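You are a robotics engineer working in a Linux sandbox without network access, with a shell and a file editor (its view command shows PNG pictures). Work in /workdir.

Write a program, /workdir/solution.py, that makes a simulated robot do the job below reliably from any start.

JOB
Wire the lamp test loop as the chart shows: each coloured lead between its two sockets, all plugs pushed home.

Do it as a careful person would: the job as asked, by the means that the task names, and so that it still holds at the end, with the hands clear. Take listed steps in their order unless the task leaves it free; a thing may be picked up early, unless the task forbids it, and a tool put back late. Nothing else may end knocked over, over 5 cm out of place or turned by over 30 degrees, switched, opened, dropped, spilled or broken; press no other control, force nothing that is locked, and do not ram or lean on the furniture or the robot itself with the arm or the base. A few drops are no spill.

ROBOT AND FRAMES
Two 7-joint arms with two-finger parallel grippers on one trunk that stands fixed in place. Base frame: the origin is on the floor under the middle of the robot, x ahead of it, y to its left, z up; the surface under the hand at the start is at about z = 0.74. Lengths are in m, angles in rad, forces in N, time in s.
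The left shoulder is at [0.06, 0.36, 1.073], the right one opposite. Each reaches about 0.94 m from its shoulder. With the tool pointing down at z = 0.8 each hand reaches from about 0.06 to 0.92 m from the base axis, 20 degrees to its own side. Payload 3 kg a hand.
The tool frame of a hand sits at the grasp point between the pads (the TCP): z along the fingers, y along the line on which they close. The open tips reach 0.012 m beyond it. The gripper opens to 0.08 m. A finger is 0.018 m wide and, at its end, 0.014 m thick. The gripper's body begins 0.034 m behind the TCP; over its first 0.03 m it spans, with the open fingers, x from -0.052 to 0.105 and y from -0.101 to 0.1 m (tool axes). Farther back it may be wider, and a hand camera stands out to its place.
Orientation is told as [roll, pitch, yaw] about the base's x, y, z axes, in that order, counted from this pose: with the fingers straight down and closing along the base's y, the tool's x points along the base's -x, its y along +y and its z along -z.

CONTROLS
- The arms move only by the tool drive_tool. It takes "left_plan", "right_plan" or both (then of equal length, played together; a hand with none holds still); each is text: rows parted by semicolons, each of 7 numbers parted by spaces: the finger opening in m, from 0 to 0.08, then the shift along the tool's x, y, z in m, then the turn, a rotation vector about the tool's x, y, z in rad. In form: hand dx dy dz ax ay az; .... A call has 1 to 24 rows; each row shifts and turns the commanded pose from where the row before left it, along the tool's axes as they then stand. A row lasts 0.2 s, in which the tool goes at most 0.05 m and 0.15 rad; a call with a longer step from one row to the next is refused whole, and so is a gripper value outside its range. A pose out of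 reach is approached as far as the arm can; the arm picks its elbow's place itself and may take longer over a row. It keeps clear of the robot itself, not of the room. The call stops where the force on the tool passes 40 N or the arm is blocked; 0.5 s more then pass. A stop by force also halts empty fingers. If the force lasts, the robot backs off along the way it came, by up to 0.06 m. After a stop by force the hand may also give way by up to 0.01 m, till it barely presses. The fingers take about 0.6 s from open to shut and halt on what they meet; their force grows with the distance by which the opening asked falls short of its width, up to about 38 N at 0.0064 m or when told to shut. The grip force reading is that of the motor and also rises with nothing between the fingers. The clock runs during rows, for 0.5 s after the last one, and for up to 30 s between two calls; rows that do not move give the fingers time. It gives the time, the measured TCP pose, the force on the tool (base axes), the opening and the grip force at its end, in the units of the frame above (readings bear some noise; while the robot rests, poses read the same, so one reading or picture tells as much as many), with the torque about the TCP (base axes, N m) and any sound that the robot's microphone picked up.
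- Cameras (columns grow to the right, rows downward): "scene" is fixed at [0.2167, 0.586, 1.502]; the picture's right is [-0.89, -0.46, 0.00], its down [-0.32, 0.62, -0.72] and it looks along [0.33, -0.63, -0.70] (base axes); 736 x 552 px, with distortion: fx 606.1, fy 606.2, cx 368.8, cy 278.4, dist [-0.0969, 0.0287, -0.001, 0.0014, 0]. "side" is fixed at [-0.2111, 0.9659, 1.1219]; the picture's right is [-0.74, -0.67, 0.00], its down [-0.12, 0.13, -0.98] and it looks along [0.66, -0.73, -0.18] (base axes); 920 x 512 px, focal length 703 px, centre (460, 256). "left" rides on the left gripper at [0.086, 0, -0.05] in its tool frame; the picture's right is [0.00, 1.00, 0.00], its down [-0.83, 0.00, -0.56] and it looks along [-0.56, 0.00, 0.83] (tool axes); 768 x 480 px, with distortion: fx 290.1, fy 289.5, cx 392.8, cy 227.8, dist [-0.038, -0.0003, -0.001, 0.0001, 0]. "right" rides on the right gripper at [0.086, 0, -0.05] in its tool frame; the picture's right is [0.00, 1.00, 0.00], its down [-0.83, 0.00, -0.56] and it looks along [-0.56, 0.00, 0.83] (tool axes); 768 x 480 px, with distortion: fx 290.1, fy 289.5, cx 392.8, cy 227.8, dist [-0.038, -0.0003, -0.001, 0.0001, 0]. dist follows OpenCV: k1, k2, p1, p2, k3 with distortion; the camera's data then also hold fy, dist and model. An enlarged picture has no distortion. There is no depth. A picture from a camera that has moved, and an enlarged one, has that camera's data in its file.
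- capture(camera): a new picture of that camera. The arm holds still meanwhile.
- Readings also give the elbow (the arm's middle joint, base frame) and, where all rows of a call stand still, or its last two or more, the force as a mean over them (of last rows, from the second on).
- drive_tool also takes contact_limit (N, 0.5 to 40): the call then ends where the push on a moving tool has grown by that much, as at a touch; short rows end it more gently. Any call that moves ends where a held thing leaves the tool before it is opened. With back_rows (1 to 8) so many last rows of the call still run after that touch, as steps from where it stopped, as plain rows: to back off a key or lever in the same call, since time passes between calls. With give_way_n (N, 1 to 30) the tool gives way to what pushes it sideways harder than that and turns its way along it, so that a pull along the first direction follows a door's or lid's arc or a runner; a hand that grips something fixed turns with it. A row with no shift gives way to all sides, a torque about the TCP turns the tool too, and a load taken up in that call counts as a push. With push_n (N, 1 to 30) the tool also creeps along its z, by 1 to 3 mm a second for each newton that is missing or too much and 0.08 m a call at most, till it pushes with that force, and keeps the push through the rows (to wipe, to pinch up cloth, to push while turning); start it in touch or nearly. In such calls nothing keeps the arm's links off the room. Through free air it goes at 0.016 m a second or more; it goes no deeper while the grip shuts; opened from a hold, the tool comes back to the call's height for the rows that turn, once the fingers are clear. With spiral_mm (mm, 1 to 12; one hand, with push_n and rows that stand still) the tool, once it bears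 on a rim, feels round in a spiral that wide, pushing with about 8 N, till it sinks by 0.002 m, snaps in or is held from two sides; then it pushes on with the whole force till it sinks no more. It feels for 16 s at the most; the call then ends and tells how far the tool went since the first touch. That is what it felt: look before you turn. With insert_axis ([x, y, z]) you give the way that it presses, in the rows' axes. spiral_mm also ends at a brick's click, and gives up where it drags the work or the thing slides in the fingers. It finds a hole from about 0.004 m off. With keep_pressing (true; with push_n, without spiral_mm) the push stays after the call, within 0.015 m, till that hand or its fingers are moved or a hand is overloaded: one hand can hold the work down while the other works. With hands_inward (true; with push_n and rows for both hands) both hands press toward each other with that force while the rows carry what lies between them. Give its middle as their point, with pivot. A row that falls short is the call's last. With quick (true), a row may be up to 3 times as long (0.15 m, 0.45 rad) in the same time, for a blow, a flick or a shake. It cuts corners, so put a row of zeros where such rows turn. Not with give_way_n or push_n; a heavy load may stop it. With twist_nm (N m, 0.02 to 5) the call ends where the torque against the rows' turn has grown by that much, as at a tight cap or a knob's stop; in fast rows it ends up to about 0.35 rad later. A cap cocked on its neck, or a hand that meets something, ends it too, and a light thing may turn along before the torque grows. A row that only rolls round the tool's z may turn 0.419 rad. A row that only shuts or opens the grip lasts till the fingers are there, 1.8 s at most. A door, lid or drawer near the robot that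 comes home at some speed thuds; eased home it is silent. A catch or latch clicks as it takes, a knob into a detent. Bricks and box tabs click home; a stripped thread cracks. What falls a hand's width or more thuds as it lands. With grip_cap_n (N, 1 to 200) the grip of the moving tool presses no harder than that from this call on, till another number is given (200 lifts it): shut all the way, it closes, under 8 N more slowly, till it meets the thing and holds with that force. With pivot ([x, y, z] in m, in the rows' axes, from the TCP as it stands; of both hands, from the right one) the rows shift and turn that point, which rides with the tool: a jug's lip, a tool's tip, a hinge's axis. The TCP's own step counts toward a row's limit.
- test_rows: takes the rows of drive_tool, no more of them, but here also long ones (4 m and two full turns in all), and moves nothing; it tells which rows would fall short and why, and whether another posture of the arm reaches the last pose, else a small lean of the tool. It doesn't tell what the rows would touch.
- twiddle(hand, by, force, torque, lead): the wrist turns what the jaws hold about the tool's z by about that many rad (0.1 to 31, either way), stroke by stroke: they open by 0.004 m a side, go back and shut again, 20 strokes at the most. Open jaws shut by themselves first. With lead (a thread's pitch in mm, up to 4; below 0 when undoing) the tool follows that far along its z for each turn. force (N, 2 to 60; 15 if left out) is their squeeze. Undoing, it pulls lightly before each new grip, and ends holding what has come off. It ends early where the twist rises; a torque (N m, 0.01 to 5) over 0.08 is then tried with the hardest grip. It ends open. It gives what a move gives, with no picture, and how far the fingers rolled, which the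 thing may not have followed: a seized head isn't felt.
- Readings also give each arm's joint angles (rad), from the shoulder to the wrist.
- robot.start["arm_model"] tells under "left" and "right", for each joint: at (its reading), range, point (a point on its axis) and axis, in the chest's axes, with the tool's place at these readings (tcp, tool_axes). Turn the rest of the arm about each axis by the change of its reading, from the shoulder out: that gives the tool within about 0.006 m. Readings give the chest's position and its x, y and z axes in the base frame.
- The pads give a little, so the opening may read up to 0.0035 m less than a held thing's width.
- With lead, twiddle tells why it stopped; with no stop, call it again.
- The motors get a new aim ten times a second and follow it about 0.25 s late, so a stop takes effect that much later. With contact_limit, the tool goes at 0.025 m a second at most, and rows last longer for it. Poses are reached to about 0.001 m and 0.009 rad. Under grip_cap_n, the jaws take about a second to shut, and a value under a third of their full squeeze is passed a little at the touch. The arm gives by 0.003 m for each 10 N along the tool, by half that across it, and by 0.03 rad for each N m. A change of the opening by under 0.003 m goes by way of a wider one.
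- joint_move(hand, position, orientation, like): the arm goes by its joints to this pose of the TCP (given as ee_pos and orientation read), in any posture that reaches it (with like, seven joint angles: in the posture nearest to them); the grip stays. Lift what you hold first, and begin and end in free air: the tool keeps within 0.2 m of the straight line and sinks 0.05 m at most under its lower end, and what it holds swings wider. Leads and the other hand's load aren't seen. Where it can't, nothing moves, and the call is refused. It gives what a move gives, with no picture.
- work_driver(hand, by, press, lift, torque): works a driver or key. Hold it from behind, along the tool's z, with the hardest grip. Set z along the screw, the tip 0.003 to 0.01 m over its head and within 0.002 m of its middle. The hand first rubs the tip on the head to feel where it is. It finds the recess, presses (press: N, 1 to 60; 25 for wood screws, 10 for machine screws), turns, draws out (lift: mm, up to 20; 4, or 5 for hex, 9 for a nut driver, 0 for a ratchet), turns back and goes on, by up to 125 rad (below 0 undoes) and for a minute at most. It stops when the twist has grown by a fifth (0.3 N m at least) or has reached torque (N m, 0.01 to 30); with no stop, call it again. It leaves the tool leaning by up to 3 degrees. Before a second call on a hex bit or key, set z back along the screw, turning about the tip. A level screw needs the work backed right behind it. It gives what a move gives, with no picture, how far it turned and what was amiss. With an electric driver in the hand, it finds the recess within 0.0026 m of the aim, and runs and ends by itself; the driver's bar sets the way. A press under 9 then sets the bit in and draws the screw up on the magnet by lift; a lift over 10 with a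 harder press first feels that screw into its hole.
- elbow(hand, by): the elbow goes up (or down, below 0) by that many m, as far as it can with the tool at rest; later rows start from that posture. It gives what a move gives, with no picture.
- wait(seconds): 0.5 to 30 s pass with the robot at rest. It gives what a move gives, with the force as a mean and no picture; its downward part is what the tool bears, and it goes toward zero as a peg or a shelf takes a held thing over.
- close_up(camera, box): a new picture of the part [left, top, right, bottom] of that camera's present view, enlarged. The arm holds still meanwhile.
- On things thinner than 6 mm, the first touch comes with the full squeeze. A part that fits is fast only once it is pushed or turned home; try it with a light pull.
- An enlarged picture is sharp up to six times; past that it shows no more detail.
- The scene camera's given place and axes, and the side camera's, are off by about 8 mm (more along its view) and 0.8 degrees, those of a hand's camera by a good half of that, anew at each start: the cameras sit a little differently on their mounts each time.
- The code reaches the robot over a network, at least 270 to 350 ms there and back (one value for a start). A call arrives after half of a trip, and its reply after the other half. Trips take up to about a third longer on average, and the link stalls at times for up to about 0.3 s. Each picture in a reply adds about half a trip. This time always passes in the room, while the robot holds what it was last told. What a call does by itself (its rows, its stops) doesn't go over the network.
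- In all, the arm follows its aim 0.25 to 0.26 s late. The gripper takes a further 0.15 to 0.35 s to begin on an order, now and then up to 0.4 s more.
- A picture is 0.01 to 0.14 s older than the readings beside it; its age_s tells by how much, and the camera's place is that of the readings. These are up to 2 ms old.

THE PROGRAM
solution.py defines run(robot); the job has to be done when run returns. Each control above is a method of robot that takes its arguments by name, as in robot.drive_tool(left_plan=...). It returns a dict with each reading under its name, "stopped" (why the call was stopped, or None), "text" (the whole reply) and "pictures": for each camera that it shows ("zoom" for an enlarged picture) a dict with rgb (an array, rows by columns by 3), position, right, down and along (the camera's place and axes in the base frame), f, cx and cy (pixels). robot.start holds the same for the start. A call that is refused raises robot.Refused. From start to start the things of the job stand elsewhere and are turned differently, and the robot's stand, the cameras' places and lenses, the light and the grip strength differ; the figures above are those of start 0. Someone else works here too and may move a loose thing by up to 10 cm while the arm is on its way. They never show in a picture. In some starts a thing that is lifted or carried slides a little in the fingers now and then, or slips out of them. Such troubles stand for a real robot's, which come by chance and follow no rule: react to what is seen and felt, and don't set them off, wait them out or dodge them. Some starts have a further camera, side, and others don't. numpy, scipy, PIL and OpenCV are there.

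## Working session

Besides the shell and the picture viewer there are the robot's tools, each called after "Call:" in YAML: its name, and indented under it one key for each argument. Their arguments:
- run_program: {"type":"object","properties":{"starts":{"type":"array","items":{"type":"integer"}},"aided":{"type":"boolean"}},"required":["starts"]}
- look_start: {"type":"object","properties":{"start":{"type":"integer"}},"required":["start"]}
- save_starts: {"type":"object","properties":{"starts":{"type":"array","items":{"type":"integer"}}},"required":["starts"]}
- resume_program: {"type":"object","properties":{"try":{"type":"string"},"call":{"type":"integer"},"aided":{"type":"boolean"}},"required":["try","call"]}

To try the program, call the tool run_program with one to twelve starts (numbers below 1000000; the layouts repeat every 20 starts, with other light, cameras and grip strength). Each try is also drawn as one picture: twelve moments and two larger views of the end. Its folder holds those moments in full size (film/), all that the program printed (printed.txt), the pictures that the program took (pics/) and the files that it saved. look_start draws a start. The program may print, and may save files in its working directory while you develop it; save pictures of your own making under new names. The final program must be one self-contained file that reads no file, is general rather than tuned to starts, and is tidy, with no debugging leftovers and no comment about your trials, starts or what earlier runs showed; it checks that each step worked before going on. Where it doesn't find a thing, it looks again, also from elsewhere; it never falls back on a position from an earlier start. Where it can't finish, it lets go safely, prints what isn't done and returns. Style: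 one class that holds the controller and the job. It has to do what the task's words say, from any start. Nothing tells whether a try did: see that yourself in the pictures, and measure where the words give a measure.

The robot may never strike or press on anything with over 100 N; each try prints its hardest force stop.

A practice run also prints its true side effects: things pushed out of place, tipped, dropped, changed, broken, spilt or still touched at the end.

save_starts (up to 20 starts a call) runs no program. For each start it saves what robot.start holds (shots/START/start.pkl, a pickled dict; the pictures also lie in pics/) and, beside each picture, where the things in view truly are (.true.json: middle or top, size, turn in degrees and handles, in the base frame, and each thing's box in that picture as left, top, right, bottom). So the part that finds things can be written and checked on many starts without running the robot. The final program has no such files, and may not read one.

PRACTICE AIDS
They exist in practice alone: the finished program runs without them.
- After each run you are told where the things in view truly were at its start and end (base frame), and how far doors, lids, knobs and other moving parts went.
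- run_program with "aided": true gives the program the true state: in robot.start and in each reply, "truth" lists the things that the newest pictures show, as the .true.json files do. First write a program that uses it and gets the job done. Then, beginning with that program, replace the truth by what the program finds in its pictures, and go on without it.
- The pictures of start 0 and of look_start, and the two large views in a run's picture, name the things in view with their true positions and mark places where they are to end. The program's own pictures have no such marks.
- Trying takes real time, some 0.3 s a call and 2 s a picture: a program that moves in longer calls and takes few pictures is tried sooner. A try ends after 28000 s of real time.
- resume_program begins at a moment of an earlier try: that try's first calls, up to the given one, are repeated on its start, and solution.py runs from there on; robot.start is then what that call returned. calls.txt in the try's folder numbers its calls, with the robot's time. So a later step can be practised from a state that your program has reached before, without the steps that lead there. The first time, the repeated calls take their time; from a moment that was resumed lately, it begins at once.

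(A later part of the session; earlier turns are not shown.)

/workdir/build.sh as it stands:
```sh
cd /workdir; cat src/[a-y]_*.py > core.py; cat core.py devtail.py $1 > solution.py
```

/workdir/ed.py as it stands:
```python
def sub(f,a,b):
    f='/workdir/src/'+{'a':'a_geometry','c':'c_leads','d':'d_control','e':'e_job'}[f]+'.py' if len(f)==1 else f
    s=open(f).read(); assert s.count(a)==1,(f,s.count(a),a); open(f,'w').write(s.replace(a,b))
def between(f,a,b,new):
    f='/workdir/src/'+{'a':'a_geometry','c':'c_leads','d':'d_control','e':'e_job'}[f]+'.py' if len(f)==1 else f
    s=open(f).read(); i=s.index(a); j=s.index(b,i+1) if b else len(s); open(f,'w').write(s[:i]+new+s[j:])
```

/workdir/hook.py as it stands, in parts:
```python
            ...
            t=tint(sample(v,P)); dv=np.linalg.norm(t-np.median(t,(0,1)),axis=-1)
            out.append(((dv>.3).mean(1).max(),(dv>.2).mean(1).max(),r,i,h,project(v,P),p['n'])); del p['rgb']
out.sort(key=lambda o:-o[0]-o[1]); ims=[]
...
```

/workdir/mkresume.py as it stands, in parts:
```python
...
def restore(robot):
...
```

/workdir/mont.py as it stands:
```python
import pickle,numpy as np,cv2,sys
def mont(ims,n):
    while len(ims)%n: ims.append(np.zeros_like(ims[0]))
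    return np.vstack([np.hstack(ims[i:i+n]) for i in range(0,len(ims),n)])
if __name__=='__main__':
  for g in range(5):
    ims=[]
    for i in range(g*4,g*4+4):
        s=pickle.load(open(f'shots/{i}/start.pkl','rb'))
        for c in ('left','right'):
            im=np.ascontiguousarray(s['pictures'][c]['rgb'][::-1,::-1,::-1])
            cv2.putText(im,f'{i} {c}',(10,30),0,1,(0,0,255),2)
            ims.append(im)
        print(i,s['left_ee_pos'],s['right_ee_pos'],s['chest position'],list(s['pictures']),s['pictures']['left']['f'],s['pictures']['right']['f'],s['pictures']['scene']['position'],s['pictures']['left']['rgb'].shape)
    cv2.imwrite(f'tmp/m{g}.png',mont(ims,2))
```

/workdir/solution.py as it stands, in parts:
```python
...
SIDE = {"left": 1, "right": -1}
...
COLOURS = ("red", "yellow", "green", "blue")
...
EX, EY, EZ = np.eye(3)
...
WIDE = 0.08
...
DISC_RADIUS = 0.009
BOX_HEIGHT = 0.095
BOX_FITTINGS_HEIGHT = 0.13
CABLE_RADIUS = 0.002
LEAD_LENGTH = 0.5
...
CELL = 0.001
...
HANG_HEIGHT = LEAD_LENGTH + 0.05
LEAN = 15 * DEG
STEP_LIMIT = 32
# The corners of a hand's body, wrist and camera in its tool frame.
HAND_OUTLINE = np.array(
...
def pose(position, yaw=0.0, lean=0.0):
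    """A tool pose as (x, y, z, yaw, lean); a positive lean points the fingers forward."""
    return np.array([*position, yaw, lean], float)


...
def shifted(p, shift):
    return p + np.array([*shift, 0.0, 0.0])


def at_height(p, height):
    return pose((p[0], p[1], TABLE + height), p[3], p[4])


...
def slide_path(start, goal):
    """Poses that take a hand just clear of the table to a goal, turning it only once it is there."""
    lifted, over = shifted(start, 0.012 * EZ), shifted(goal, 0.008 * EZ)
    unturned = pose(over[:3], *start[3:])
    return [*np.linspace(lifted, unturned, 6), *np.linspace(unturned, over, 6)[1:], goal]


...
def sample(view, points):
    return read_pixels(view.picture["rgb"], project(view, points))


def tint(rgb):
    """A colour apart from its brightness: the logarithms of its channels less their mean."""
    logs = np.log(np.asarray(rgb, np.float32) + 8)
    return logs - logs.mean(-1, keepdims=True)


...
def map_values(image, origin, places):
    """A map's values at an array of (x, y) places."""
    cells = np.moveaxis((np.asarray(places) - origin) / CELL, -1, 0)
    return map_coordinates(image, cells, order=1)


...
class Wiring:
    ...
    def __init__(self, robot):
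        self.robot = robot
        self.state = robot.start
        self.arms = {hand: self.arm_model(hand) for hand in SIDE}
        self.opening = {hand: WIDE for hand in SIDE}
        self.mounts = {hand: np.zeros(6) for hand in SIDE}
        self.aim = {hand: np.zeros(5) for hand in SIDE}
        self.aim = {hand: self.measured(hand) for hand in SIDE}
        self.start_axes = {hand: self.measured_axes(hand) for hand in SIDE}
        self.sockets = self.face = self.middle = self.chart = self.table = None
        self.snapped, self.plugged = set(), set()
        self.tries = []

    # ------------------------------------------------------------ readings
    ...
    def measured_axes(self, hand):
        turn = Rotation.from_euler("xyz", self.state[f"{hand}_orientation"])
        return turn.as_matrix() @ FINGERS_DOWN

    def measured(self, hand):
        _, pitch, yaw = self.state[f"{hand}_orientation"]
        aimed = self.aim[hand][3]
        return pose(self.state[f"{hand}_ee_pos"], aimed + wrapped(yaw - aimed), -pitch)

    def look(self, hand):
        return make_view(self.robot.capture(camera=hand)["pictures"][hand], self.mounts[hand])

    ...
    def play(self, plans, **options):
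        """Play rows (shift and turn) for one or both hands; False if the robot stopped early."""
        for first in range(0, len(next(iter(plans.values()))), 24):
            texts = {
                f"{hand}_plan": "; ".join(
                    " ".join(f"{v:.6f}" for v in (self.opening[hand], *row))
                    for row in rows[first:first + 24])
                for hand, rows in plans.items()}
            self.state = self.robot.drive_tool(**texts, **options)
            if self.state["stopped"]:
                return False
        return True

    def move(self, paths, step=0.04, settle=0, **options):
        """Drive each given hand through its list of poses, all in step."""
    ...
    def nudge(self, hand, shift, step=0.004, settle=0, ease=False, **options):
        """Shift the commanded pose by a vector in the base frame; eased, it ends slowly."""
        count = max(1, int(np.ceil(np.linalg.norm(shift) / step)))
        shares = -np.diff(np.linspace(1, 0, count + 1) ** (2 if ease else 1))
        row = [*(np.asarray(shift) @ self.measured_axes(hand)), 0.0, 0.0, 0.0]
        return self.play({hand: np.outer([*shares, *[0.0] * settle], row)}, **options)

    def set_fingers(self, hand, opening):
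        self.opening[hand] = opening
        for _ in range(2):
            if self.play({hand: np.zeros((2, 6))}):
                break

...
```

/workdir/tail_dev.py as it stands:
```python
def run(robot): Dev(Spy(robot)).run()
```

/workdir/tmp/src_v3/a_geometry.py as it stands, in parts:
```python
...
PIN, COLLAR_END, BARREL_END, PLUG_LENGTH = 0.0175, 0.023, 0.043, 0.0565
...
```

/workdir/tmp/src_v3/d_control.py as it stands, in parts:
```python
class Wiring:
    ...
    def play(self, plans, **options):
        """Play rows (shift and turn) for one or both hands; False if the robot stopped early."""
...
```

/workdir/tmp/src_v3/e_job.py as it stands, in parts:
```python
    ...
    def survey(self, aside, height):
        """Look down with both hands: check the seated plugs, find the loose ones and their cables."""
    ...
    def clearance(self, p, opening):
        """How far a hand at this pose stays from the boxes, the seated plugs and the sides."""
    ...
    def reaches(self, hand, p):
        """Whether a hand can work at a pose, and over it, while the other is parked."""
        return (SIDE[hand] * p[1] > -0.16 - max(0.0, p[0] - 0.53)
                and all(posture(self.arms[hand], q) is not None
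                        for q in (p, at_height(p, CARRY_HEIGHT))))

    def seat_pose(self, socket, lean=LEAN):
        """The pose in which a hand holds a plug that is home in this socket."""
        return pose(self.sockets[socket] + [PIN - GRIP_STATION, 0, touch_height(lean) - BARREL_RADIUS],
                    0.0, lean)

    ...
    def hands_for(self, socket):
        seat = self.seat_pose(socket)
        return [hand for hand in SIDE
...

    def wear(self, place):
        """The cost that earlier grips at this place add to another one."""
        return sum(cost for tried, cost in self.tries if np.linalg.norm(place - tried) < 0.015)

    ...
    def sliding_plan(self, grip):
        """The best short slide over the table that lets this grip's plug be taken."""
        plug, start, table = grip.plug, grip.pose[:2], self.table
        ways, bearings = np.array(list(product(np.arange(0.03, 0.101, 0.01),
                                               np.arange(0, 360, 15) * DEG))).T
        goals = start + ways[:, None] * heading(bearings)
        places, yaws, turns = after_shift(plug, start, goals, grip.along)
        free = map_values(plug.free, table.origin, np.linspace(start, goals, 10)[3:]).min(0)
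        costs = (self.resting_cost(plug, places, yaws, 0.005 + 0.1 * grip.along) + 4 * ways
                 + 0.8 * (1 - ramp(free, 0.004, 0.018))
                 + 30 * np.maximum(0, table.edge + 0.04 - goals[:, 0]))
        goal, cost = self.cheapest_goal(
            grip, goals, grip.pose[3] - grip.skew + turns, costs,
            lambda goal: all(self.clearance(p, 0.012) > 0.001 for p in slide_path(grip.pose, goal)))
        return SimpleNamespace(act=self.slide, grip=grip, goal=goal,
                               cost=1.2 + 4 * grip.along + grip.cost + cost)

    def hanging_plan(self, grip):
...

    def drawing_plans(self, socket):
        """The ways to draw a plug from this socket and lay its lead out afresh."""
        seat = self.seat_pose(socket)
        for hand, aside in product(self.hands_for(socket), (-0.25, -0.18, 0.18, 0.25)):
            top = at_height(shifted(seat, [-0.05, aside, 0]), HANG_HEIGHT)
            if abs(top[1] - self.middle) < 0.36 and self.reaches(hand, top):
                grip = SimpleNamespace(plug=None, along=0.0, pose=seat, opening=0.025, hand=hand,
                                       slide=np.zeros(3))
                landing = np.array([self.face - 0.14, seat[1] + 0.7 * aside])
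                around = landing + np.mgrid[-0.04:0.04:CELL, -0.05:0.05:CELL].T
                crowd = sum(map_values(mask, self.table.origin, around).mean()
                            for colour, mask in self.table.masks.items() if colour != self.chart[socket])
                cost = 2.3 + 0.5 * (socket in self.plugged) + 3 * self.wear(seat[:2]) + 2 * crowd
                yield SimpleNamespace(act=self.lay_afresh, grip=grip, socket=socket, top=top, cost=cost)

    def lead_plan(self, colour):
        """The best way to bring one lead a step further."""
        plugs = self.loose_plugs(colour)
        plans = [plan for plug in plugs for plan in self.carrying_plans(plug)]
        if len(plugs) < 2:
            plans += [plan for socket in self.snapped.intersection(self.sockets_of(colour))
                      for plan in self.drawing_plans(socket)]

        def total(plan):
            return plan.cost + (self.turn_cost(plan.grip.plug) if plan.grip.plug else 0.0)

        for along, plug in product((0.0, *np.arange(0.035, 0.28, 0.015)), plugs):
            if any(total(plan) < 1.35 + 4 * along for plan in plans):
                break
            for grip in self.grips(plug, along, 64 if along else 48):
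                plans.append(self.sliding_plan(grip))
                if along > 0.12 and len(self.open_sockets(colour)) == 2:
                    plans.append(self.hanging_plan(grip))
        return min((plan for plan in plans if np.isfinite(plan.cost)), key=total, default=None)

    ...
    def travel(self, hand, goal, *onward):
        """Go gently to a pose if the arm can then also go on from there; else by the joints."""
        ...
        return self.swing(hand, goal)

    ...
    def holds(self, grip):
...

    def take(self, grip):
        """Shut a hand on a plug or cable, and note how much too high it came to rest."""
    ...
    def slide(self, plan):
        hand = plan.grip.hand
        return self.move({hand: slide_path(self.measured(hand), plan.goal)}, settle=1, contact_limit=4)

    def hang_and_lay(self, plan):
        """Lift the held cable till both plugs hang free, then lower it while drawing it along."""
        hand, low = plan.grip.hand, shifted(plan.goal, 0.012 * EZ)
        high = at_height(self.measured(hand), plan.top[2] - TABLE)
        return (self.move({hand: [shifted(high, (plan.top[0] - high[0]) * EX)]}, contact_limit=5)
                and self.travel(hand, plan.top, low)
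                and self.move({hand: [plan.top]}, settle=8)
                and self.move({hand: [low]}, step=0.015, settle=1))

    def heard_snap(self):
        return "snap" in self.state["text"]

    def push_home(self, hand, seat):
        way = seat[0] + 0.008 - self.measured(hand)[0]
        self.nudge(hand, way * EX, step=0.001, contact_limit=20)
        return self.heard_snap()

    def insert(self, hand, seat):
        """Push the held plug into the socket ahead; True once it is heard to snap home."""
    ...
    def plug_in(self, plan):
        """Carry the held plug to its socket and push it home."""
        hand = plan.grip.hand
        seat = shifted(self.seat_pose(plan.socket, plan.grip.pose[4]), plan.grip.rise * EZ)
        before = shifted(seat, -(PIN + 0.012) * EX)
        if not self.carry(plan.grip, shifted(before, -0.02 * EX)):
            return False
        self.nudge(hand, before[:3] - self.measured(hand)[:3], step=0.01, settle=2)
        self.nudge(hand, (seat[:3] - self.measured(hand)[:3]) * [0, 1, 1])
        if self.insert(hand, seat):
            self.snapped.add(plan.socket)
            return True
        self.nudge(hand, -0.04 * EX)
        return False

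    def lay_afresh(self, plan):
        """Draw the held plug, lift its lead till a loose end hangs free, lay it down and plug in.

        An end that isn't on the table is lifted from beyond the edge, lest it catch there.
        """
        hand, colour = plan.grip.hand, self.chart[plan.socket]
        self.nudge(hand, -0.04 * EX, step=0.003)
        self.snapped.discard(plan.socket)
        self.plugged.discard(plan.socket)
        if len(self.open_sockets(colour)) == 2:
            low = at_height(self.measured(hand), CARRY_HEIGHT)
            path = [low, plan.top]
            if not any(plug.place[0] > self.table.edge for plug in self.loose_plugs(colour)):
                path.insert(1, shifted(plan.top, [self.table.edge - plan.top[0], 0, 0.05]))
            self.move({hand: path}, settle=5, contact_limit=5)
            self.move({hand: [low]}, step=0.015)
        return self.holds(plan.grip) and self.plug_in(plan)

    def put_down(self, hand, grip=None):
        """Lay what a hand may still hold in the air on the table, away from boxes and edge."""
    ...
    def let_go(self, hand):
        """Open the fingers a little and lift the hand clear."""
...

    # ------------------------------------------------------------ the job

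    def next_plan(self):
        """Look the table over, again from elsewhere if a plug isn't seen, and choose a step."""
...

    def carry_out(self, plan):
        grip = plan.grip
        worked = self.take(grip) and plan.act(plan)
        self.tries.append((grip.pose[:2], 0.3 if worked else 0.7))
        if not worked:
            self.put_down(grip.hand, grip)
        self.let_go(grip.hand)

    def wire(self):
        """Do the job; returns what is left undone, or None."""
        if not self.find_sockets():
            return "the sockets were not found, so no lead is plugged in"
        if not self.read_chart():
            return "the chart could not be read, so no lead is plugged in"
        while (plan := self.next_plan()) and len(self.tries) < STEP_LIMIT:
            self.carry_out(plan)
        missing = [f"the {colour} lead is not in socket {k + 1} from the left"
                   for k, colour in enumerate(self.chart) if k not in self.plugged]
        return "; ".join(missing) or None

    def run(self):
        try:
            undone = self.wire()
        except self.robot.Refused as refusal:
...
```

```bash
cd /workdir && cat > tmp/p1.py <<'E'
import sys; sys.path.insert(0,'/workdir')
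from ed import *
sub('a','BOX_HEIGHT = 0.095\nBOX_FITTINGS_HEIGHT = 0.13\n','BOX_HEIGHT = 0.095\n')
sub('a','STEP_LIMIT = 32','STEP_LIMIT = 48')
sub('d','''        self.tries = []
''','''        self.loosened = False
        self.tries = []
        self.slides = dict.fromkeys(COLOURS, 0)
''')
sub('d','''            if self.state["stopped"]:
''','''            self.loosened |= self.heard("pop")
            if self.state["stopped"]:
''')
sub('d','''    def look(self, hand):
''','''    def heard(self, sound):
        return sound in self.state["text"].partition("heard")[2]

    def look(self, hand):
''')
sub('e','''    def heard_snap(self):
        return "snap" in self.state["text"]

''','')
t=open('src/e_job.py').read().replace('self.heard_snap()','self.heard("snap")'); open('src/e_job.py','w').write(t)
sub('e','''        """The cost that earlier grips at this place add to another one."""''','''        """The cost that earlier tries at this place add to another one."""''')
sub('e','''        return SimpleNamespace(act=self.slide, grip=grip, goal=goal,
                               cost=1.2 + 4 * grip.along + grip.cost + cost)
''','''        cost += 1.2 + 4 * grip.along + grip.cost + 0.3 * max(0, self.slides[plug.colour] - 1)
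        return SimpleNamespace(act=self.slide, grip=grip, goal=goal, cost=cost)
''')
between('e','    def drawing_plans(self, socket):','    def lead_plan(self, colour):','''    def seated_grip(self, hand, socket):
        return SimpleNamespace(hand=hand, plug=None, along=0.0, pose=self.seat_pose(socket),
                               opening=0.025, slide=np.zeros(3))

    def drawing_plans(self, socket):
        """The ways to draw a plug from this socket and lay its lead out afresh."""
        seat, table = self.seat_pose(socket), self.table
        others = np.max([mask for c, mask in table.masks.items() if c != self.chart[socket]], 0)
        for hand, side, aside in product(self.hands_for(socket), (-1, 1), (0.11, 0.18, 0.25, 0.32)):
            top = at_height(shifted(seat, [-0.05, side * aside, 0]), HANG_HEIGHT)
            if abs(top[1] - self.middle) < 0.36 and self.reaches(hand, top):
                landing = np.array([self.face - 0.125, seat[1] + 0.85 * side * aside])
                around = landing + np.mgrid[-0.04:0.04:CELL, -0.05:0.05:CELL].T
                cost = (2.2 + 0.5 * (socket in self.plugged) + 2 * abs(aside - 0.215)
                        + 2 * map_values(others, table.origin, around).mean()
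                        + 2 * (self.wear(seat[:2]) + self.wear(landing)))
                yield SimpleNamespace(act=self.lay_afresh, grip=self.seated_grip(hand, socket),
                                      socket=socket, top=top, landing=landing, cost=cost)

''')
sub('e','''        hand = plan.grip.hand
        return self.move({hand: slide_path(''','''        hand = plan.grip.hand
        self.slides[plan.grip.plug.colour] += 1
        return self.move({hand: slide_path(''')
sub('e','''            self.snapped.add(plan.socket)
            return True
        self.nudge(hand, -0.04 * EX)
        return False
''','''            self.snapped.add(plan.socket)
            self.slides[self.chart[plan.socket]] = 0
            return True
        self.nudge(hand, -0.04 * EX)
        if not self.holds(plan.grip):
            # The plug may have stayed half in; if it is seen there, it gets pressed home later.
            self.snapped.add(plan.socket)
            self.loosened = True
        return False
''')
sub('e','''        hand, colour = plan.grip.hand, self.chart[plan.socket]
        self.nudge(hand, -0.04 * EX, step=0.003)
        self.snapped.discard(plan.socket)
''','''        hand, colour, loosened = plan.grip.hand, self.chart[plan.socket], self.loosened
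        self.nudge(hand, -0.04 * EX, step=0.003)
        if not self.holds(plan.grip):
            return False
        self.loosened = loosened
        self.tries.append((plan.landing, 0.3))
        self.snapped.discard(plan.socket)
''')
sub('e','''    # ------------------------------------------------------------ the job
''','''    def is_hooked(self, hand):
        """Whether a lead hangs across one of the fingers."""
        half = self.state[f"{hand}_width"] / 2
        fingers = np.array([[(0.009, side * (half + np.interp(z, *FINGER_SPREAD)), z)
                             for z in np.arange(-0.03, 0.009, CELL)] for side in (-1, 1)])
        points = self.measured(hand)[:3] + fingers @ self.measured_axes(hand).T
        tints = tint(sample(self.look(hand), points))
        return (np.linalg.norm(tints - np.median(tints, (0, 1)), axis=-1) > 0.3).sum() > 2

    def shed(self, hand, rest):
        """Lower a lead that stayed on a finger to its rest again, and open wide from under it."""
        for _ in range(3):
            if not self.is_hooked(hand):
                break
            self.opening[hand] = 0.02
            self.move({hand: [rest]}, contact_limit=5)
            self.set_fingers(hand, WIDE if self.clearance(rest, WIDE) > 0 else 0.03)
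            self.let_go(hand)

    # ------------------------------------------------------------ the job
''')
sub('a','''# The corners of a hand's body''','''# How far a finger's middle lies outside its pad's face, by the place along the tool's z.
FINGER_SPREAD = ((-0.03, -0.008, 0.009), (0.018, 0.007, 0.005))
# The corners of a hand's body''')
between('e','    def carry_out(self, plan):','    def wire(self):','''    def carry_out(self, plan):
        grip, hand = plan.grip, plan.grip.hand
        taken = self.take(grip)
        worked = taken and plan.act(plan)
        self.tries.append((grip.pose[:2], 0.3 if worked else 0.7))
        if not worked:
            self.put_down(hand, grip)
        rest = self.measured(hand)
        self.let_go(hand)
        if taken and grip.along:
            self.shed(hand, rest)

    def press_again(self):
        """Push every seated plug home once more."""
        for socket in sorted(self.plugged):
            hand = max(self.hands_for(socket), key=lambda h: SIDE[h] * self.sockets[socket, 1])
            grip = self.seated_grip(hand, socket)
            if self.take(grip):
                self.push_home(hand, grip.pose)
            self.let_go(hand)
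        self.loosened = False

''')
sub('e','''        while (plan := self.next_plan()) and len(self.tries) < STEP_LIMIT:
            self.carry_out(plan)
''','''        plan = self.next_plan()
        for _ in range(STEP_LIMIT):
            if plan:
                self.carry_out(plan)
            elif self.loosened:
                self.press_again()
            else:
                break
            plan = self.next_plan()
''')
E
python3 tmp/p1.py; cat ed.py; bash build.sh tail_dev.py; grep -c "def lead_plan\|def wire" solution.py
sed -i 's/^    return np.array(\[\[(0.009.*/    return np.array([[(0.009, side * (w\/2 + np.interp(z, *FINGER_SPREAD)), z) for z in np.arange(-0.03, 0.009, CELL)] for side in (-1, 1)])/; s/(dv>.3).mean(1).max(),(dv>.2).mean(1).max()/int((dv>.3).sum()),int((dv>.2).sum())/' hook.py; python3 hook.py 9 14 15 16 17; cat mkresume.py
```

```text
def sub(f,a,b):
    f='/workdir/src/'+{'a':'a_geometry','c':'c_leads','d':'d_control','e':'e_job'}[f]+'.py' if len(f)==1 else f
    s=open(f).read(); assert s.count(a)==1,(f,s.count(a),a); open(f,'w').write(s.replace(a,b))
def between(f,a,b,new):
    f='/workdir/src/'+{'a':'a_geometry','c':'c_leads','d':'d_control','e':'e_job'}[f]+'.py' if len(f)==1 else f
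    s=open(f).read(); i=s.index(a); j=s.index(b,i+1) if b else len(s); open(f,'w').write(s[:i]+new+s[j:])
2
(6, 7, '016_start52', 8, 'left')
(5, 5, '014_start50', 59, 'right')
(5, 5, '014_start50', 60, 'right')
(3, 4, '014_start50', 58, 'right')
(0, 0, '009_start20', 0, 'left')
(0, 0, '009_start20', 0, 'right')
(0, 0, '009_start20', 1, 'left')
(0, 0, '009_start20', 1, 'right')
1248
# mkresume.py run/start step tail.py
import sys,base64,subprocess
from lib import *
r=sys.argv[1]; D=pickle.load(open(rundir(r)+'/log.pkl','rb')); st=D['steps'][int(sys.argv[2])]
k=int(r.split('/')[1])
s=D.get('start') or pickle.load(open(f'shots/{k}/start.pkl','rb'))
for p in s['pictures'].values(): p['rgb']=None
blob=base64.b64encode(pickle.dumps(dict(start=s,sockets=D['sockets'],mounts=D['mounts'],plugged=st['plugged']))).decode()
open('tmp/rt.py','w').write(f'''
def restore(robot):
    import base64
    B=pickle.loads(base64.b64decode("{blob}"))
    for p in B['start']['pictures'].values(): p['rgb']=np.zeros((480,768,3))
    robot=Spy(robot); robot.start=B['start']; w=Wiring(robot); w.state=robot.wait(seconds=.5)
    w.sockets,w.mounts,w.plugged=B['sockets'],B['mounts'],B['plugged']; w.face=w.sockets[:,0].min(); w.middle=w.sockets[:,1].mean()
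    w.chart=['red','yellow','red','green','blue','green','yellow','blue']
    w.opening={{h:min(.08,w.state[h+'_width']) for h in SIDE}}
    return robot,w
'''+open(sys.argv[3]).read())
subprocess.run(['bash','build.sh','tmp/rt.py']); print('resume at call',st['call']-2)
```

View /workdir/tmp/m.png

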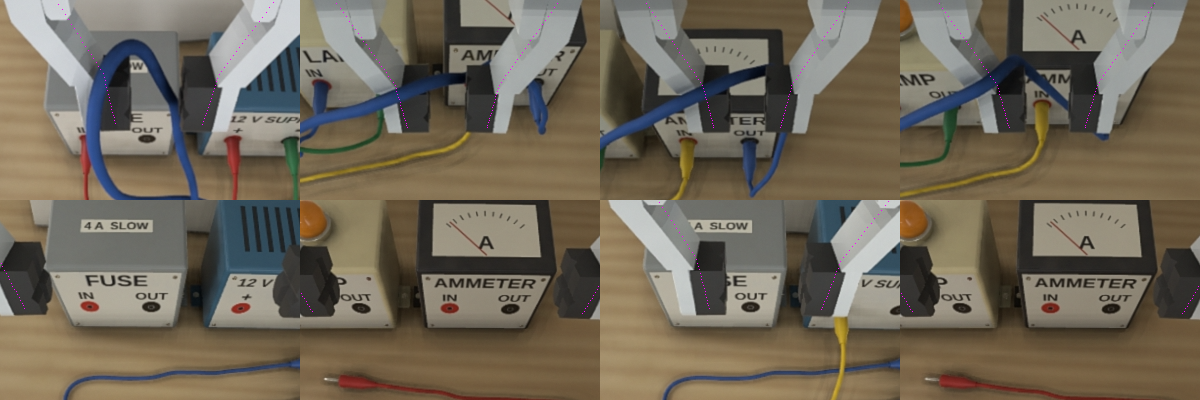

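```bash
cd /workdir && python3 - <<'E'
from ed import *
sub('e','axis=-1) > 0.3).sum() > 2','axis=-1) > 0.25).sum() > 1')
sub('e','if taken and grip.along:','if taken:')
sub('mkresume.py',"    w.chart=['red'","    w.snapped=set(w.plugged); w.chart=['red'")
E
cat > tail_x.py <<'E'
def run(robot):
    robot,w=restore(robot)
    hand=min(SIDE,key=lambda h:w.measured(h)[2]); w.opening[hand]=0.0
    rest=w.measured(hand); w.let_go(hand); w.shed(hand,rest); print('hooked',w.is_hooked(hand))
E
python3 mkresume.py 16/52 7 tail_x.py; grep -B8 "^STEP 57" runs/014_start50/printed.txt | cut -c1-170 | sed 's/, /,/g' | tail -5; sed -n '175,177p' runs/016_start52/calls.txt | cut -c1-100
```

```text
resume at call 162
  #756 drive t=1844.3 r [0.6984,-0.2256,0.7551] o[  0 -15 -31] F[0.1,-0.9,0.2] w0.0029 e-0.2846   
  #757 drive t=1848.1 r [0.6596,-0.2746,0.7576] o[  0 -15 -51] F[0.6,0.5,0.0] w0.0029 e-0.275   
  #758 drive t=1849.8 r [0.6596,-0.2746,0.7576] o[  0 -15 -51] F[0.3,-0.1,-0.1] w0.0169 e-0.2791   
  #759 drive t=1852.4 r [0.6606,-0.2759,0.8885] o[  0 -15 -51] F[3.9,-1.2,-6.4] w0.017 e-0.3017   
STEP 57 blue r al=0.065 at [ 0.697 -0.225] yaw=-30 sk=32 l=15 c=1.87/0.34 -> [ 0.658 -0.276] yaw=-52 
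175 490.3 s drive_tool
176 491.8 s drive_tool
177 494.1 s drive_tool
```

Call:
resume_program:
  try: "016_start52"
  call: 175

```text
start 52: the program ran to its end; ended at 497 s after 5 calls; force stops 0; side effects: none; picture: runs/018_start52/film.png
truly, at the start (base frame, m): red test lead middle [0.68, -0.328, 0.743]; red banana plug middle [0.626, -0.182, 0.746], turned 106.0 degrees; red banana plug middle [0.669, -0.172, 0.746], turned 85.0 degrees; yellow test lead middle [0.63, 0.055, 0.745]; yellow banana plug middle [0.634, -0.084, 0.746], turned 118.0 degrees; yellow banana plug middle [0.676, -0.097, 0.746], turned 20.0 degrees; blue test lead middle [0.628, 0.146, 0.743]; blue banana plug middle [0.601, -0.007, 0.746], turned 78.0 degrees; blue banana plug middle [0.645, -0.009, 0.746], turned 36.0 degrees; green test lead middle [0.551, -0.223, 0.743]; green banana plug middle [0.511, -0.072, 0.746], turned 99.0 degrees; green banana plug middle [0.555, -0.067, 0.746], turned 73.0 degrees; brown bulb holder middle [0.59, 0.395, 0.765], turned 90.0 degrees; opal round bulb middle [0.73, 0.384, 0.783], turned 90.0 degrees; black bulb holder middle [0.59, 0.465, 0.765], turned 90.0 degrees; amber round bulb middle [0.73, 0.456, 0.783], turned 90.0 degrees
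truly, at the end (base frame, m): red test lead middle [0.588, 0.118, 0.763]; red banana plug middle [0.726, 0.192, 0.782], turned 114.0 degrees; red banana plug middle [0.726, 0.044, 0.782], turned 86.0 degrees; yellow test lead middle [0.619, 0.06, 0.743]; yellow banana plug middle [0.633, -0.084, 0.746], turned 150.0 degrees; yellow banana plug middle [0.674, -0.086, 0.746], turned -1.0 degrees; blue test lead middle [0.583, 0.088, 0.76]; blue banana plug middle [0.581, -0.033, 0.746], turned 7.0 degrees; blue banana plug middle [0.588, -0.093, 0.747], turned 3.0 degrees; green test lead middle [0.587, -0.091, 0.755]; green banana plug middle [0.726, -0.164, 0.782], turned 71.0 degrees; green banana plug middle [0.726, -0.016, 0.782], turned -96.0 degrees; brown bulb holder middle [0.59, 0.395, 0.765], turned 90.0 degrees; opal round bulb middle [0.73, 0.384, 0.783], turned 90.0 degrees; amber round bulb middle [0.73, 0.456, 0.783], turned 90.0 degrees; bulb rack middle [0.73, 0.456, 0.753], turned -90.0 degrees
  #1 wait t=491.7   
  #2 drive t=493.2 l [0.5757, 0.1793, 0.7712] o[  0 -15 -98] F[0.0, -0.1, 0.6] w0.0162 e0.3145   
  #3 drive t=495.4 l [0.5762, 0.1788, 0.89] o[  0 -15 -98] F[0.0, 0.2, -0.9] w0.0162 e0.3262   
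  #4 pic1 left
  #5 pic2 left
hooked False
```

```bash
cd /workdir && cat > tail_x.py <<'E'
def run(robot):
    robot,w=restore(robot)
    hand=min(SIDE,key=lambda h:w.measured(h)[2])
    rest=at_height(w.measured(hand),0.031 if hand=='left' else 0.018); w.shed(hand,rest); print('hooked',w.is_hooked(hand))
E
python3 mkresume.py 16/52 7 tail_x.py
```

```text
resume at call 162
```

Call:
resume_program:
  try: "016_start52"
  call: 177

```text
start 52: the program ran to its end; ended at 497 s after 3 calls; force stops 0; side effects: tl blue lead is still touched; picture: runs/019_start52/film.png
truly, at the start (base frame, m): red test lead middle [0.68, -0.328, 0.743]; red banana plug middle [0.626, -0.182, 0.746], turned 106.0 degrees; red banana plug middle [0.669, -0.172, 0.746], turned 85.0 degrees; yellow test lead middle [0.63, 0.055, 0.745]; yellow banana plug middle [0.634, -0.084, 0.746], turned 118.0 degrees; yellow banana plug middle [0.676, -0.097, 0.746], turned 20.0 degrees; blue test lead middle [0.628, 0.146, 0.743]; blue banana plug middle [0.601, -0.007, 0.746], turned 78.0 degrees; blue banana plug middle [0.645, -0.009, 0.746], turned 36.0 degrees; green test lead middle [0.551, -0.223, 0.743]; green banana plug middle [0.511, -0.072, 0.746], turned 99.0 degrees; green banana plug middle [0.555, -0.067, 0.746], turned 73.0 degrees; brown bulb holder middle [0.59, 0.395, 0.765], turned 90.0 degrees; opal round bulb middle [0.73, 0.384, 0.783], turned 90.0 degrees; black bulb holder middle [0.59, 0.465, 0.765], turned 90.0 degrees; amber round bulb middle [0.73, 0.456, 0.783], turned 90.0 degrees
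truly, at the end (base frame, m): red test lead middle [0.583, 0.109, 0.773]; red banana plug middle [0.726, 0.192, 0.782], turned 113.0 degrees; red banana plug middle [0.726, 0.044, 0.782], turned 86.0 degrees; yellow test lead middle [0.619, 0.06, 0.743]; yellow banana plug middle [0.633, -0.084, 0.746], turned 150.0 degrees; yellow banana plug middle [0.674, -0.086, 0.746], turned -1.0 degrees; blue test lead middle [0.585, 0.107, 0.829]; blue banana plug middle [0.577, 0.017, 0.754], turned -6.0 degrees; blue banana plug middle [0.591, -0.059, 0.749], turned 0.0 degrees; green test lead middle [0.587, -0.086, 0.756]; green banana plug middle [0.726, -0.164, 0.782], turned 71.0 degrees; green banana plug middle [0.726, -0.016, 0.782], turned -94.0 degrees; brown bulb holder middle [0.59, 0.395, 0.765], turned 90.0 degrees; opal round bulb middle [0.73, 0.384, 0.783], turned 90.0 degrees; black bulb holder middle [0.59, 0.465, 0.765], turned 90.0 degrees; amber round bulb middle [0.73, 0.456, 0.783], turned 90.0 degrees
  #1 wait t=495.4   
  #2 pic1 left
  #3 pic2 left
hooked False
```

```bash
cd /workdir && python3 - <<'E'
import cv2,glob
from mont import mont
fs=[f for r in('018','019') for f in sorted(glob.glob(f'runs/{r}_start52/pics/*left.png')) if '/000' not in f]
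print(fs); cv2.imwrite('tmp/m.png',mont([cv2.resize(cv2.imread(f)[::-1,::-1],None,fx=.45,fy=.45,interpolation=cv2.INTER_AREA) for f in fs],4))
E
```

```text
['runs/018_start52/pics/218_left.png', 'runs/018_start52/pics/219_left.png', 'runs/019_start52/pics/219_left.png', 'runs/019_start52/pics/220_left.png']
```

View /workdir/tmp/m.png

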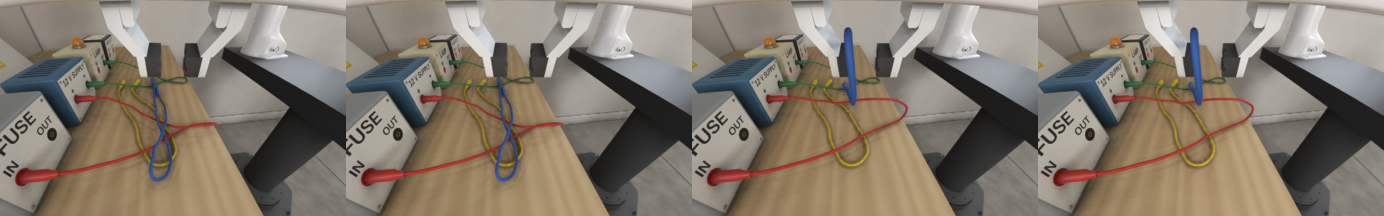

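```bash
cd /workdir && python3 - <<'E'
from ed import *
between('a',"# How far a finger's middle","# The corners of a hand's body",'''# Places on the side of a finger that the camera sees: out from the pad's face, and along the tool.
FINGER_FACE = np.vstack([np.linspace((0.018, -0.03), (0.007, -0.008), 22),
                         np.linspace((0.007, -0.008), (0.005, 0.009), 17),
                         np.linspace((0.002, -0.007), (0.002, 0.007), 14)])
''')
sub('e','''        fingers = np.array([[(0.009, side * (half + np.interp(z, *FINGER_SPREAD)), z)
                             for z in np.arange(-0.03, 0.009, CELL)] for side in (-1, 1)])
''','''        fingers = np.array([[(0.009, side * (half + y), z) for y, z in FINGER_FACE]
                            for side in (-1, 1)])
''')
sub('e','''        return (self.move({hand: [shifted(high, (plan.top[0] - high[0]) * EX)]}, contact_limit=5)
                and self.travel(hand, plan.top, low)
                and self.move({hand: [plan.top]}, settle=8)
                and self.move({hand: [low]}, step=0.015, settle=1))
''','''        laid = (self.move({hand: [shifted(high, (plan.top[0] - high[0]) * EX)]}, contact_limit=5)
                and self.travel(hand, plan.top, low)
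                and self.move({hand: [plan.top]}, settle=8)
                and self.move({hand: [low]}, step=0.015, settle=1))
        if laid:
            self.set_fingers(hand, 0.05)
        return laid
''')
E
sed -i 's/^    return np.array(\[\[(0.009.*/    return np.array([[(0.009, side * (w\/2 + y), z) for y, z in FINGER_FACE] for side in (-1, 1)])/; s/int((dv>.3).sum())/int((dv>.25).sum())/' hook.py; python3 mkresume.py 16/52 7 tail_x.py; python3 hook.py 9 14 15 16 17
```

```text
resume at call 162
(8, 8, '014_start50', 60, 'right')
(7, 7, '014_start50', 59, 'right')
(7, 7, '016_start52', 8, 'left')
(5, 5, '014_start50', 58, 'right')
(0, 0, '009_start20', 0, 'left')
(0, 0, '009_start20', 0, 'right')
(0, 0, '009_start20', 1, 'left')
(0, 0, '009_start20', 1, 'right')
1248
```

Call:
resume_program:
  try: "016_start52"
  call: 177

```text
start 52: the program ran to its end; ended at 507 s after 7 calls; force stops 0; side effects: none; picture: runs/020_start52/film.png
truly, at the start (base frame, m): red test lead middle [0.68, -0.328, 0.743]; red banana plug middle [0.626, -0.182, 0.746], turned 106.0 degrees; red banana plug middle [0.669, -0.172, 0.746], turned 85.0 degrees; yellow test lead middle [0.63, 0.055, 0.745]; yellow banana plug middle [0.634, -0.084, 0.746], turned 118.0 degrees; yellow banana plug middle [0.676, -0.097, 0.746], turned 20.0 degrees; blue test lead middle [0.628, 0.146, 0.743]; blue banana plug middle [0.601, -0.007, 0.746], turned 78.0 degrees; blue banana plug middle [0.645, -0.009, 0.746], turned 36.0 degrees; green test lead middle [0.551, -0.223, 0.743]; green banana plug middle [0.511, -0.072, 0.746], turned 99.0 degrees; green banana plug middle [0.555, -0.067, 0.746], turned 73.0 degrees; brown bulb holder middle [0.59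, 0.395, 0.765], turned 90.0 degrees; opal round bulb middle [0.73, 0.384, 0.783], turned 90.0 degrees; black bulb holder middle [0.59, 0.465, 0.765], turned 90.0 degrees; amber round bulb middle [0.73, 0.456, 0.783], turned 90.0 degrees
truly, at the end (base frame, m): red test lead middle [0.584, 0.094, 0.76]; red banana plug middle [0.726, 0.192, 0.782], turned 113.0 degrees; red banana plug middle [0.726, 0.044, 0.782], turned 83.0 degrees; yellow test lead middle [0.619, 0.06, 0.743]; yellow banana plug middle [0.633, -0.084, 0.746], turned 150.0 degrees; yellow banana plug middle [0.674, -0.086, 0.746], turned 1.0 degrees; blue test lead middle [0.581, 0.092, 0.75]; blue banana plug middle [0.583, -0.037, 0.747], turned 13.0 degrees; blue banana plug middle [0.601, -0.081, 0.747], turned 96.0 degrees; green test lead middle [0.588, -0.09, 0.755]; green banana plug middle [0.726, -0.164, 0.782], turned 71.0 degrees; green banana plug middle [0.726, -0.016, 0.782], turned -88.0 degrees; brown bulb holder middle [0.59, 0.395, 0.765], turned 90.0 degrees; opal round bulb middle [0.73, 0.384, 0.783], turned 90.0 degrees; black bulb holder middle [0.59, 0.465, 0.765], turned 90.0 degrees; amber round bulb middle [0.73, 0.456, 0.783], turned 90.0 degrees
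  #1 wait t=495.4   
  #2 pic1 left
  #3 drive t=501.6 l [0.5758, 0.1789, 0.7687] o[  0 -15 -98] F[-0.6, -0.6, 0.7] w0.0205 e0.3122 {'contact_limit': 5}  
  #4 drive t=503.7 l [0.5758, 0.1791, 0.7686] o[  0 -15 -98] F[0.3, 0.4, -1.2] w0.0796 e0.3157   
  #5 drive t=505.9 l [0.575, 0.1784, 0.8921] o[  0 -15 -98] F[0.5, 0.5, 0.1] w0.0796 e0.3261   
  #6 pic2 left
  #7 pic3 left
hooked False
```

```bash
cd /workdir && cat > tail_x.py <<'E'
def run(robot):
    robot,w=restore(robot)
    import io,contextlib
    f=io.StringIO()
    with contextlib.redirect_stdout(f): w.survey(0,.235); w.press_again(); w.survey(0,.235)
    print('\n'.join(l[:130] for l in f.getvalue().split('\n') if ': 20' in l or 'STOP' in l or 'heard' in l)); print(w.plugged)
E
python3 mkresume.py 17/56 15 tail_x.py
```

```text
resume at call 300
```

Call:
resume_program:
  try: "017_start56"
  call: 300

```text
start 56: the program ran to its end; ended at 927 s after 66 calls; force stops 1, the hardest at 40 N; side effects: none; picture: runs/021_start56/film.png
truly, at the start (base frame, m): red test lead middle [0.649, -0.308, 0.743]; red banana plug middle [0.624, -0.154, 0.746], turned 94.0 degrees; red banana plug middle [0.668, -0.154, 0.746], turned 73.0 degrees; yellow test lead middle [0.53, 0.15, 0.744]; yellow banana plug middle [0.478, 0.012, 0.746], turned 167.0 degrees; yellow banana plug middle [0.519, -0.013, 0.746], turned 156.0 degrees; blue test lead middle [0.591, 0.13, 0.743]; blue banana plug middle [0.616, -0.024, 0.746], turned 79.0 degrees; blue banana plug middle [0.66, -0.011, 0.746], turned 98.0 degrees; green test lead middle [0.449, -0.257, 0.742]; green banana plug middle [0.486, -0.105, 0.746], turned -16.0 degrees; green banana plug middle [0.527, -0.122, 0.746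], turned -13.0 degrees; opal round bulb middle [0.68, 0.384, 0.783], turned 90.0 degrees; brown bulb holder middle [0.54, 0.395, 0.765], turned 90.0 degrees; amber round bulb middle [0.68, 0.456, 0.783], turned 90.0 degrees; black bulb holder middle [0.54, 0.465, 0.765], turned 90.0 degrees
truly, at the end (base frame, m): red test lead middle [0.529, 0.1, 0.762]; red banana plug middle [0.676, 0.044, 0.782], turned 116.0 degrees; red banana plug middle [0.676, 0.192, 0.782], turned 95.0 degrees; yellow test lead middle [0.593, -0.06, 0.761]; yellow banana plug middle [0.676, 0.132, 0.782], turned 76.0 degrees; yellow banana plug middle [0.676, -0.252, 0.782], turned -146.0 degrees; blue test lead middle [0.553, -0.221, 0.761]; blue banana plug middle [0.676, -0.312, 0.782], turned -9.0 degrees; blue banana plug middle [0.676, -0.104, 0.782], turned 50.0 degrees; green test lead middle [0.527, -0.089, 0.757]; green banana plug middle [0.676, -0.016, 0.782], turned -67.0 degrees; green banana plug middle [0.676, -0.164, 0.782], turned -119.0 degrees; opal round bulb middle [0.68, 0.384, 0.783], turned 90.0 degrees; brown bulb holder middle [0.54, 0.395, 0.765], turned 90.0 degrees; amber round bulb middle [0.68, 0.456, 0.783], turned 90.0 degrees; black bulb holder middle [0.54, 0.465, 0.765], turned 90.0 degrees
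  #1 wait t=788.9   
  #10 drive t=806.3 l [0.6657, 0.1918, 0.7911] o[  0 -15   0] F[-0.3, 0.0, 0.1] w0.0118 e0.283 {'contact_limit': 20} STOP r8: touc
  #17 drive t=821.0 l [0.667, 0.1318, 0.7903] o[  0 -15   0] F[-16.8, 2.2, 3.3] w0.0119 e0.2588 {'contact_limit': 20}  
  #24 drive t=836.8 l [0.6665, 0.0441, 0.7913] o[  0 -15   0] F[-0.2, -0.3, 1.1] w0.0114 e0.2234 {'contact_limit': 20} STOP r8: to
  #32 drive t=856.8 r [0.6663, -0.0161, 0.7894] o[  0 -15   0] F[0.5, -1.1, -0.6] w0.0118 e-0.2128 {'contact_limit': 20} STOP r9: 
  #39 drive t=871.8 r [0.6664, -0.104, 0.7912] o[  0 -15   0] F[-0.3, 0.4, 0.2] w0.0116 e-0.247 {'contact_limit': 20} STOP r9: tou
  #46 drive t=886.5 r [0.6666, -0.1639, 0.7893] o[  0 -15   0] F[-0.8, 1.5, -0.2] w0.0115 e-0.2726 {'contact_limit': 20} STOP r8: 
  #53 drive t=901.5 r [0.6669, -0.2517, 0.7904] o[  0 -15   0] F[0.7, 1.3, -0.1] w0.0116 e-0.313 {'contact_limit': 20} STOP r8: to
  #60 drive t=916.8 r [0.6666, -0.3122, 0.7897] o[  0 -14   0] F[-0.7, -0.1, 0.4] w0.0116 e-0.3395 {'contact_limit': 20} STOP r9: 
{0, 1, 2, 3, 4, 5, 6, 7}
```

```bash
cd /workdir && cat > solution.py <<'E'
def run(robot):
    r=robot.capture(camera='left')
    print([t for t in r['truth'] if 'red banana' in str(t)][:2])
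E
```

```text
(no output)
```

Call:
resume_program:
  try: "017_start56"
  call: 211
  aided: true

```text
start 56: the program ran to its end; ended at 530 s after 1 calls; force stops 0; side effects: none; picture: runs/022_start56/film.png
truly, at the start (base frame, m): red test lead middle [0.649, -0.308, 0.743]; red banana plug middle [0.624, -0.154, 0.746], turned 94.0 degrees; red banana plug middle [0.668, -0.154, 0.746], turned 73.0 degrees; yellow test lead middle [0.53, 0.15, 0.744]; yellow banana plug middle [0.478, 0.012, 0.746], turned 167.0 degrees; yellow banana plug middle [0.519, -0.013, 0.746], turned 156.0 degrees; blue test lead middle [0.591, 0.13, 0.743]; blue banana plug middle [0.616, -0.024, 0.746], turned 79.0 degrees; blue banana plug middle [0.66, -0.011, 0.746], turned 98.0 degrees; green test lead middle [0.449, -0.257, 0.742]; green banana plug middle [0.486, -0.105, 0.746], turned -16.0 degrees; green banana plug middle [0.527, -0.122, 0.746], turned -13.0 degrees; opal round bulb middle [0.68, 0.384, 0.783], turned 90.0 degrees; brown bulb holder middle [0.54, 0.395, 0.765], turned 90.0 degrees; amber round bulb middle [0.68, 0.456, 0.783], turned 90.0 degrees; black bulb holder middle [0.54, 0.465, 0.765], turned 90.0 degrees
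truly, at the end (base frame, m): red test lead middle [0.527, 0.111, 0.762]; red banana plug middle [0.675, 0.044, 0.782], turned 137.0 degrees; red banana plug middle [0.676, 0.192, 0.782], turned 104.0 degrees; yellow test lead middle [0.593, -0.06, 0.761]; yellow banana plug middle [0.676, 0.132, 0.782], turned 104.0 degrees; yellow banana plug middle [0.676, -0.252, 0.782], turned -61.0 degrees; blue test lead middle [0.592, 0.13, 0.743]; blue banana plug middle [0.616, -0.024, 0.746], turned 73.0 degrees; blue banana plug middle [0.66, -0.011, 0.746], turned 98.0 degrees; green test lead middle [0.527, -0.088, 0.758]; green banana plug middle [0.676, -0.016, 0.782], turned -81.0 degrees; green banana plug middle [0.676, -0.164, 0.782], turned 51.0 degrees; opal round bulb middle [0.68, 0.384, 0.783], turned 90.0 degrees; brown bulb holder middle [0.54, 0.395, 0.765], turned 90.0 degrees; amber round bulb middle [0.68, 0.456, 0.783], turned 90.0 degrees; black bulb holder middle [0.54, 0.465, 0.765], turned 90.0 degrees
[{'name': 'red banana plug', 'centre': [0.675, 0.044, 0.782], 'size': [0.013, 0.013, 0.054], 'yaw': 137.0, 'tilt': 91, 'foot_top_z': [0.775, 0.788]}, {'name': 'red banana plug', 'centre': [0.676, 0.192, 0.782], 'size': [0.013, 0.013, 0.054], 'yaw': 104.0, 'tilt': 90, 'foot_top_z': [0.775, 0.788]}]
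```

```bash
cd /workdir && python3 - <<'E'
from ed import *
between('e','    def push_home(self, hand, seat):','        # The pin is partly in but jams','''    def push_home(self, hand, seat):
        """Push the held plug until it bears firmly; True if it snapped in on the way."""
        way = seat[0] + 0.012 - self.measured(hand)[0]
        self.nudge(hand, way * EX, step=0.001, contact_limit=20)
        return self.heard("snap")

    def insert(self, hand, seat):
        """Push the held plug into the socket ahead; True once it is heard to snap home."""
        def entered():
            return self.heard("snap") or self.measured(hand)[0] > seat[0] - 0.010

        self.nudge(hand, (PIN + 0.014) * EX, step=0.002, contact_limit=6)
        if not entered():
            axis = (EX @ self.measured_axes(hand)).tolist()
            self.play({hand: np.zeros((4, 6))}, push_n=18, spiral_mm=5, insert_axis=axis)
        if not entered():
            return False
        snapped = self.heard("snap")
        if self.push_home(hand, seat) or snapped:
            return True
''')
E
printf '\n\ndef run(robot):\n    Wiring(robot).run()\n' > tail_final.py
cat > final.sh <<'E'
cd /workdir; cat src/[a-y]_*.py tail_final.py > solution.py
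E
bash final.sh; python3 -m pyflakes solution.py 2>&1 | head; awk 'length>100{print FILENAME":"FNR": "$0}' src/*.py; python3 - <<'E'
import re,ast
s=open('/workdir/solution.py').read(); t=ast.parse(s)
names=[n.name for n in ast.walk(t) if isinstance(n,ast.FunctionDef)]+[x.id for n in t.body if isinstance(n,ast.Assign) for g in n.targets for x in ast.walk(g) if isinstance(x,ast.Name)]
print([n for n in names if len(re.findall(r'\b'+n+r'\b',s))<2])
E
grep -n "heard" runs/017_start56/printed.txt | head -2 | cut -c150-
```

```text
python3.13: No module named pyflakes
src/a_geometry.py:105:     """Poses that take a hand just clear of the table to a goal, turning it only once it is there."""
src/a_geometry.py:141:             rows.append(0.1 * np.cross(jacobian[3:].T, points[3] - points)[:, 1] * (np.arange(7) < 3))
src/a_geometry.py:157:     """Whether the arm stays at ease along these poses while its joints move as little as they can."""
src/c_leads.py:169:     """A plug's place and yaw, and the cable's turn, once a grip that far behind it is at each goal."""
src/e_job.py:17:         """Look down with both hands: check the seated plugs, find the loose ones and their cables."""
src/e_job.py:23:                         if any(shows_seated(flat, self.sockets[k], self.chart[k]) for flat in flats)}
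src/e_job.py:56:         fingers = [(x, y * (opening / 2 + thick), z) for x in (-0.01, 0.01) for y in (-1, -0.5, 0.5, 1)
src/e_job.py:77:         return pose(self.sockets[socket] + [PIN - GRIP_STATION, 0, touch_height(lean) - BARREL_RADIUS],
src/e_job.py:138:                     grips.append(SimpleNamespace(**{**vars(grip), "hand": hand, "pose": p, "cost": cost}))
src/e_job.py:169:         free = np.min([map_values(plug.free, table.origin, places + aside * heading(yaws + np.pi / 2))
src/e_job.py:174:             for socket in self.open_sockets(plug.colour) for hand in self.hands_for(socket) or SIDE], 0)
src/e_job.py:181:         """The cheapest of these poses on the table that the gripping hand can take, and its cost."""
src/e_job.py:183:             goal = pose((*places[i], TABLE + touch_height(grip.pose[4]) + 0.004), yaws[i], grip.pose[4])
src/e_job.py:184:             if self.clearance(goal, 0.03) > 0.008 and allowed(goal) and self.reaches(grip.hand, goal):
src/e_job.py:189:         """A free place to lay a held plug, turned as its cable likes to lie, and that place's cost."""
src/e_job.py:201:         """The ways to take a plug to one of its sockets, or else toward the hand that reaches it."""
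src/e_job.py:211:                 yield SimpleNamespace(act=self.hand_over, grip=grip, goal=goal, cost=1.3 + cost + rest)
src/e_job.py:353:         if grip.slide.any() and not self.move({hand: [shifted(p, 0.003 * EZ) for p in (entry, goal)]},
src/e_job.py:375:         return self.move({hand: slide_path(self.measured(hand), plan.goal)}, settle=1, contact_limit=4)
src/e_job.py:461:         if self.opening[hand] or self.state[f"{hand}_width"] < 0.0005 or here[2] < TABLE + rest + 0.015:
src/e_job.py:555:             undone = f"{SOCKET_COUNT - len(self.snapped)} plugs are not in; a call was refused: {refusal}"
src/e_job.py:560:         print(f"Not done: {undone}." if undone else "All four leads are plugged in as the chart shows.")
['__init__']
]
snap']
```

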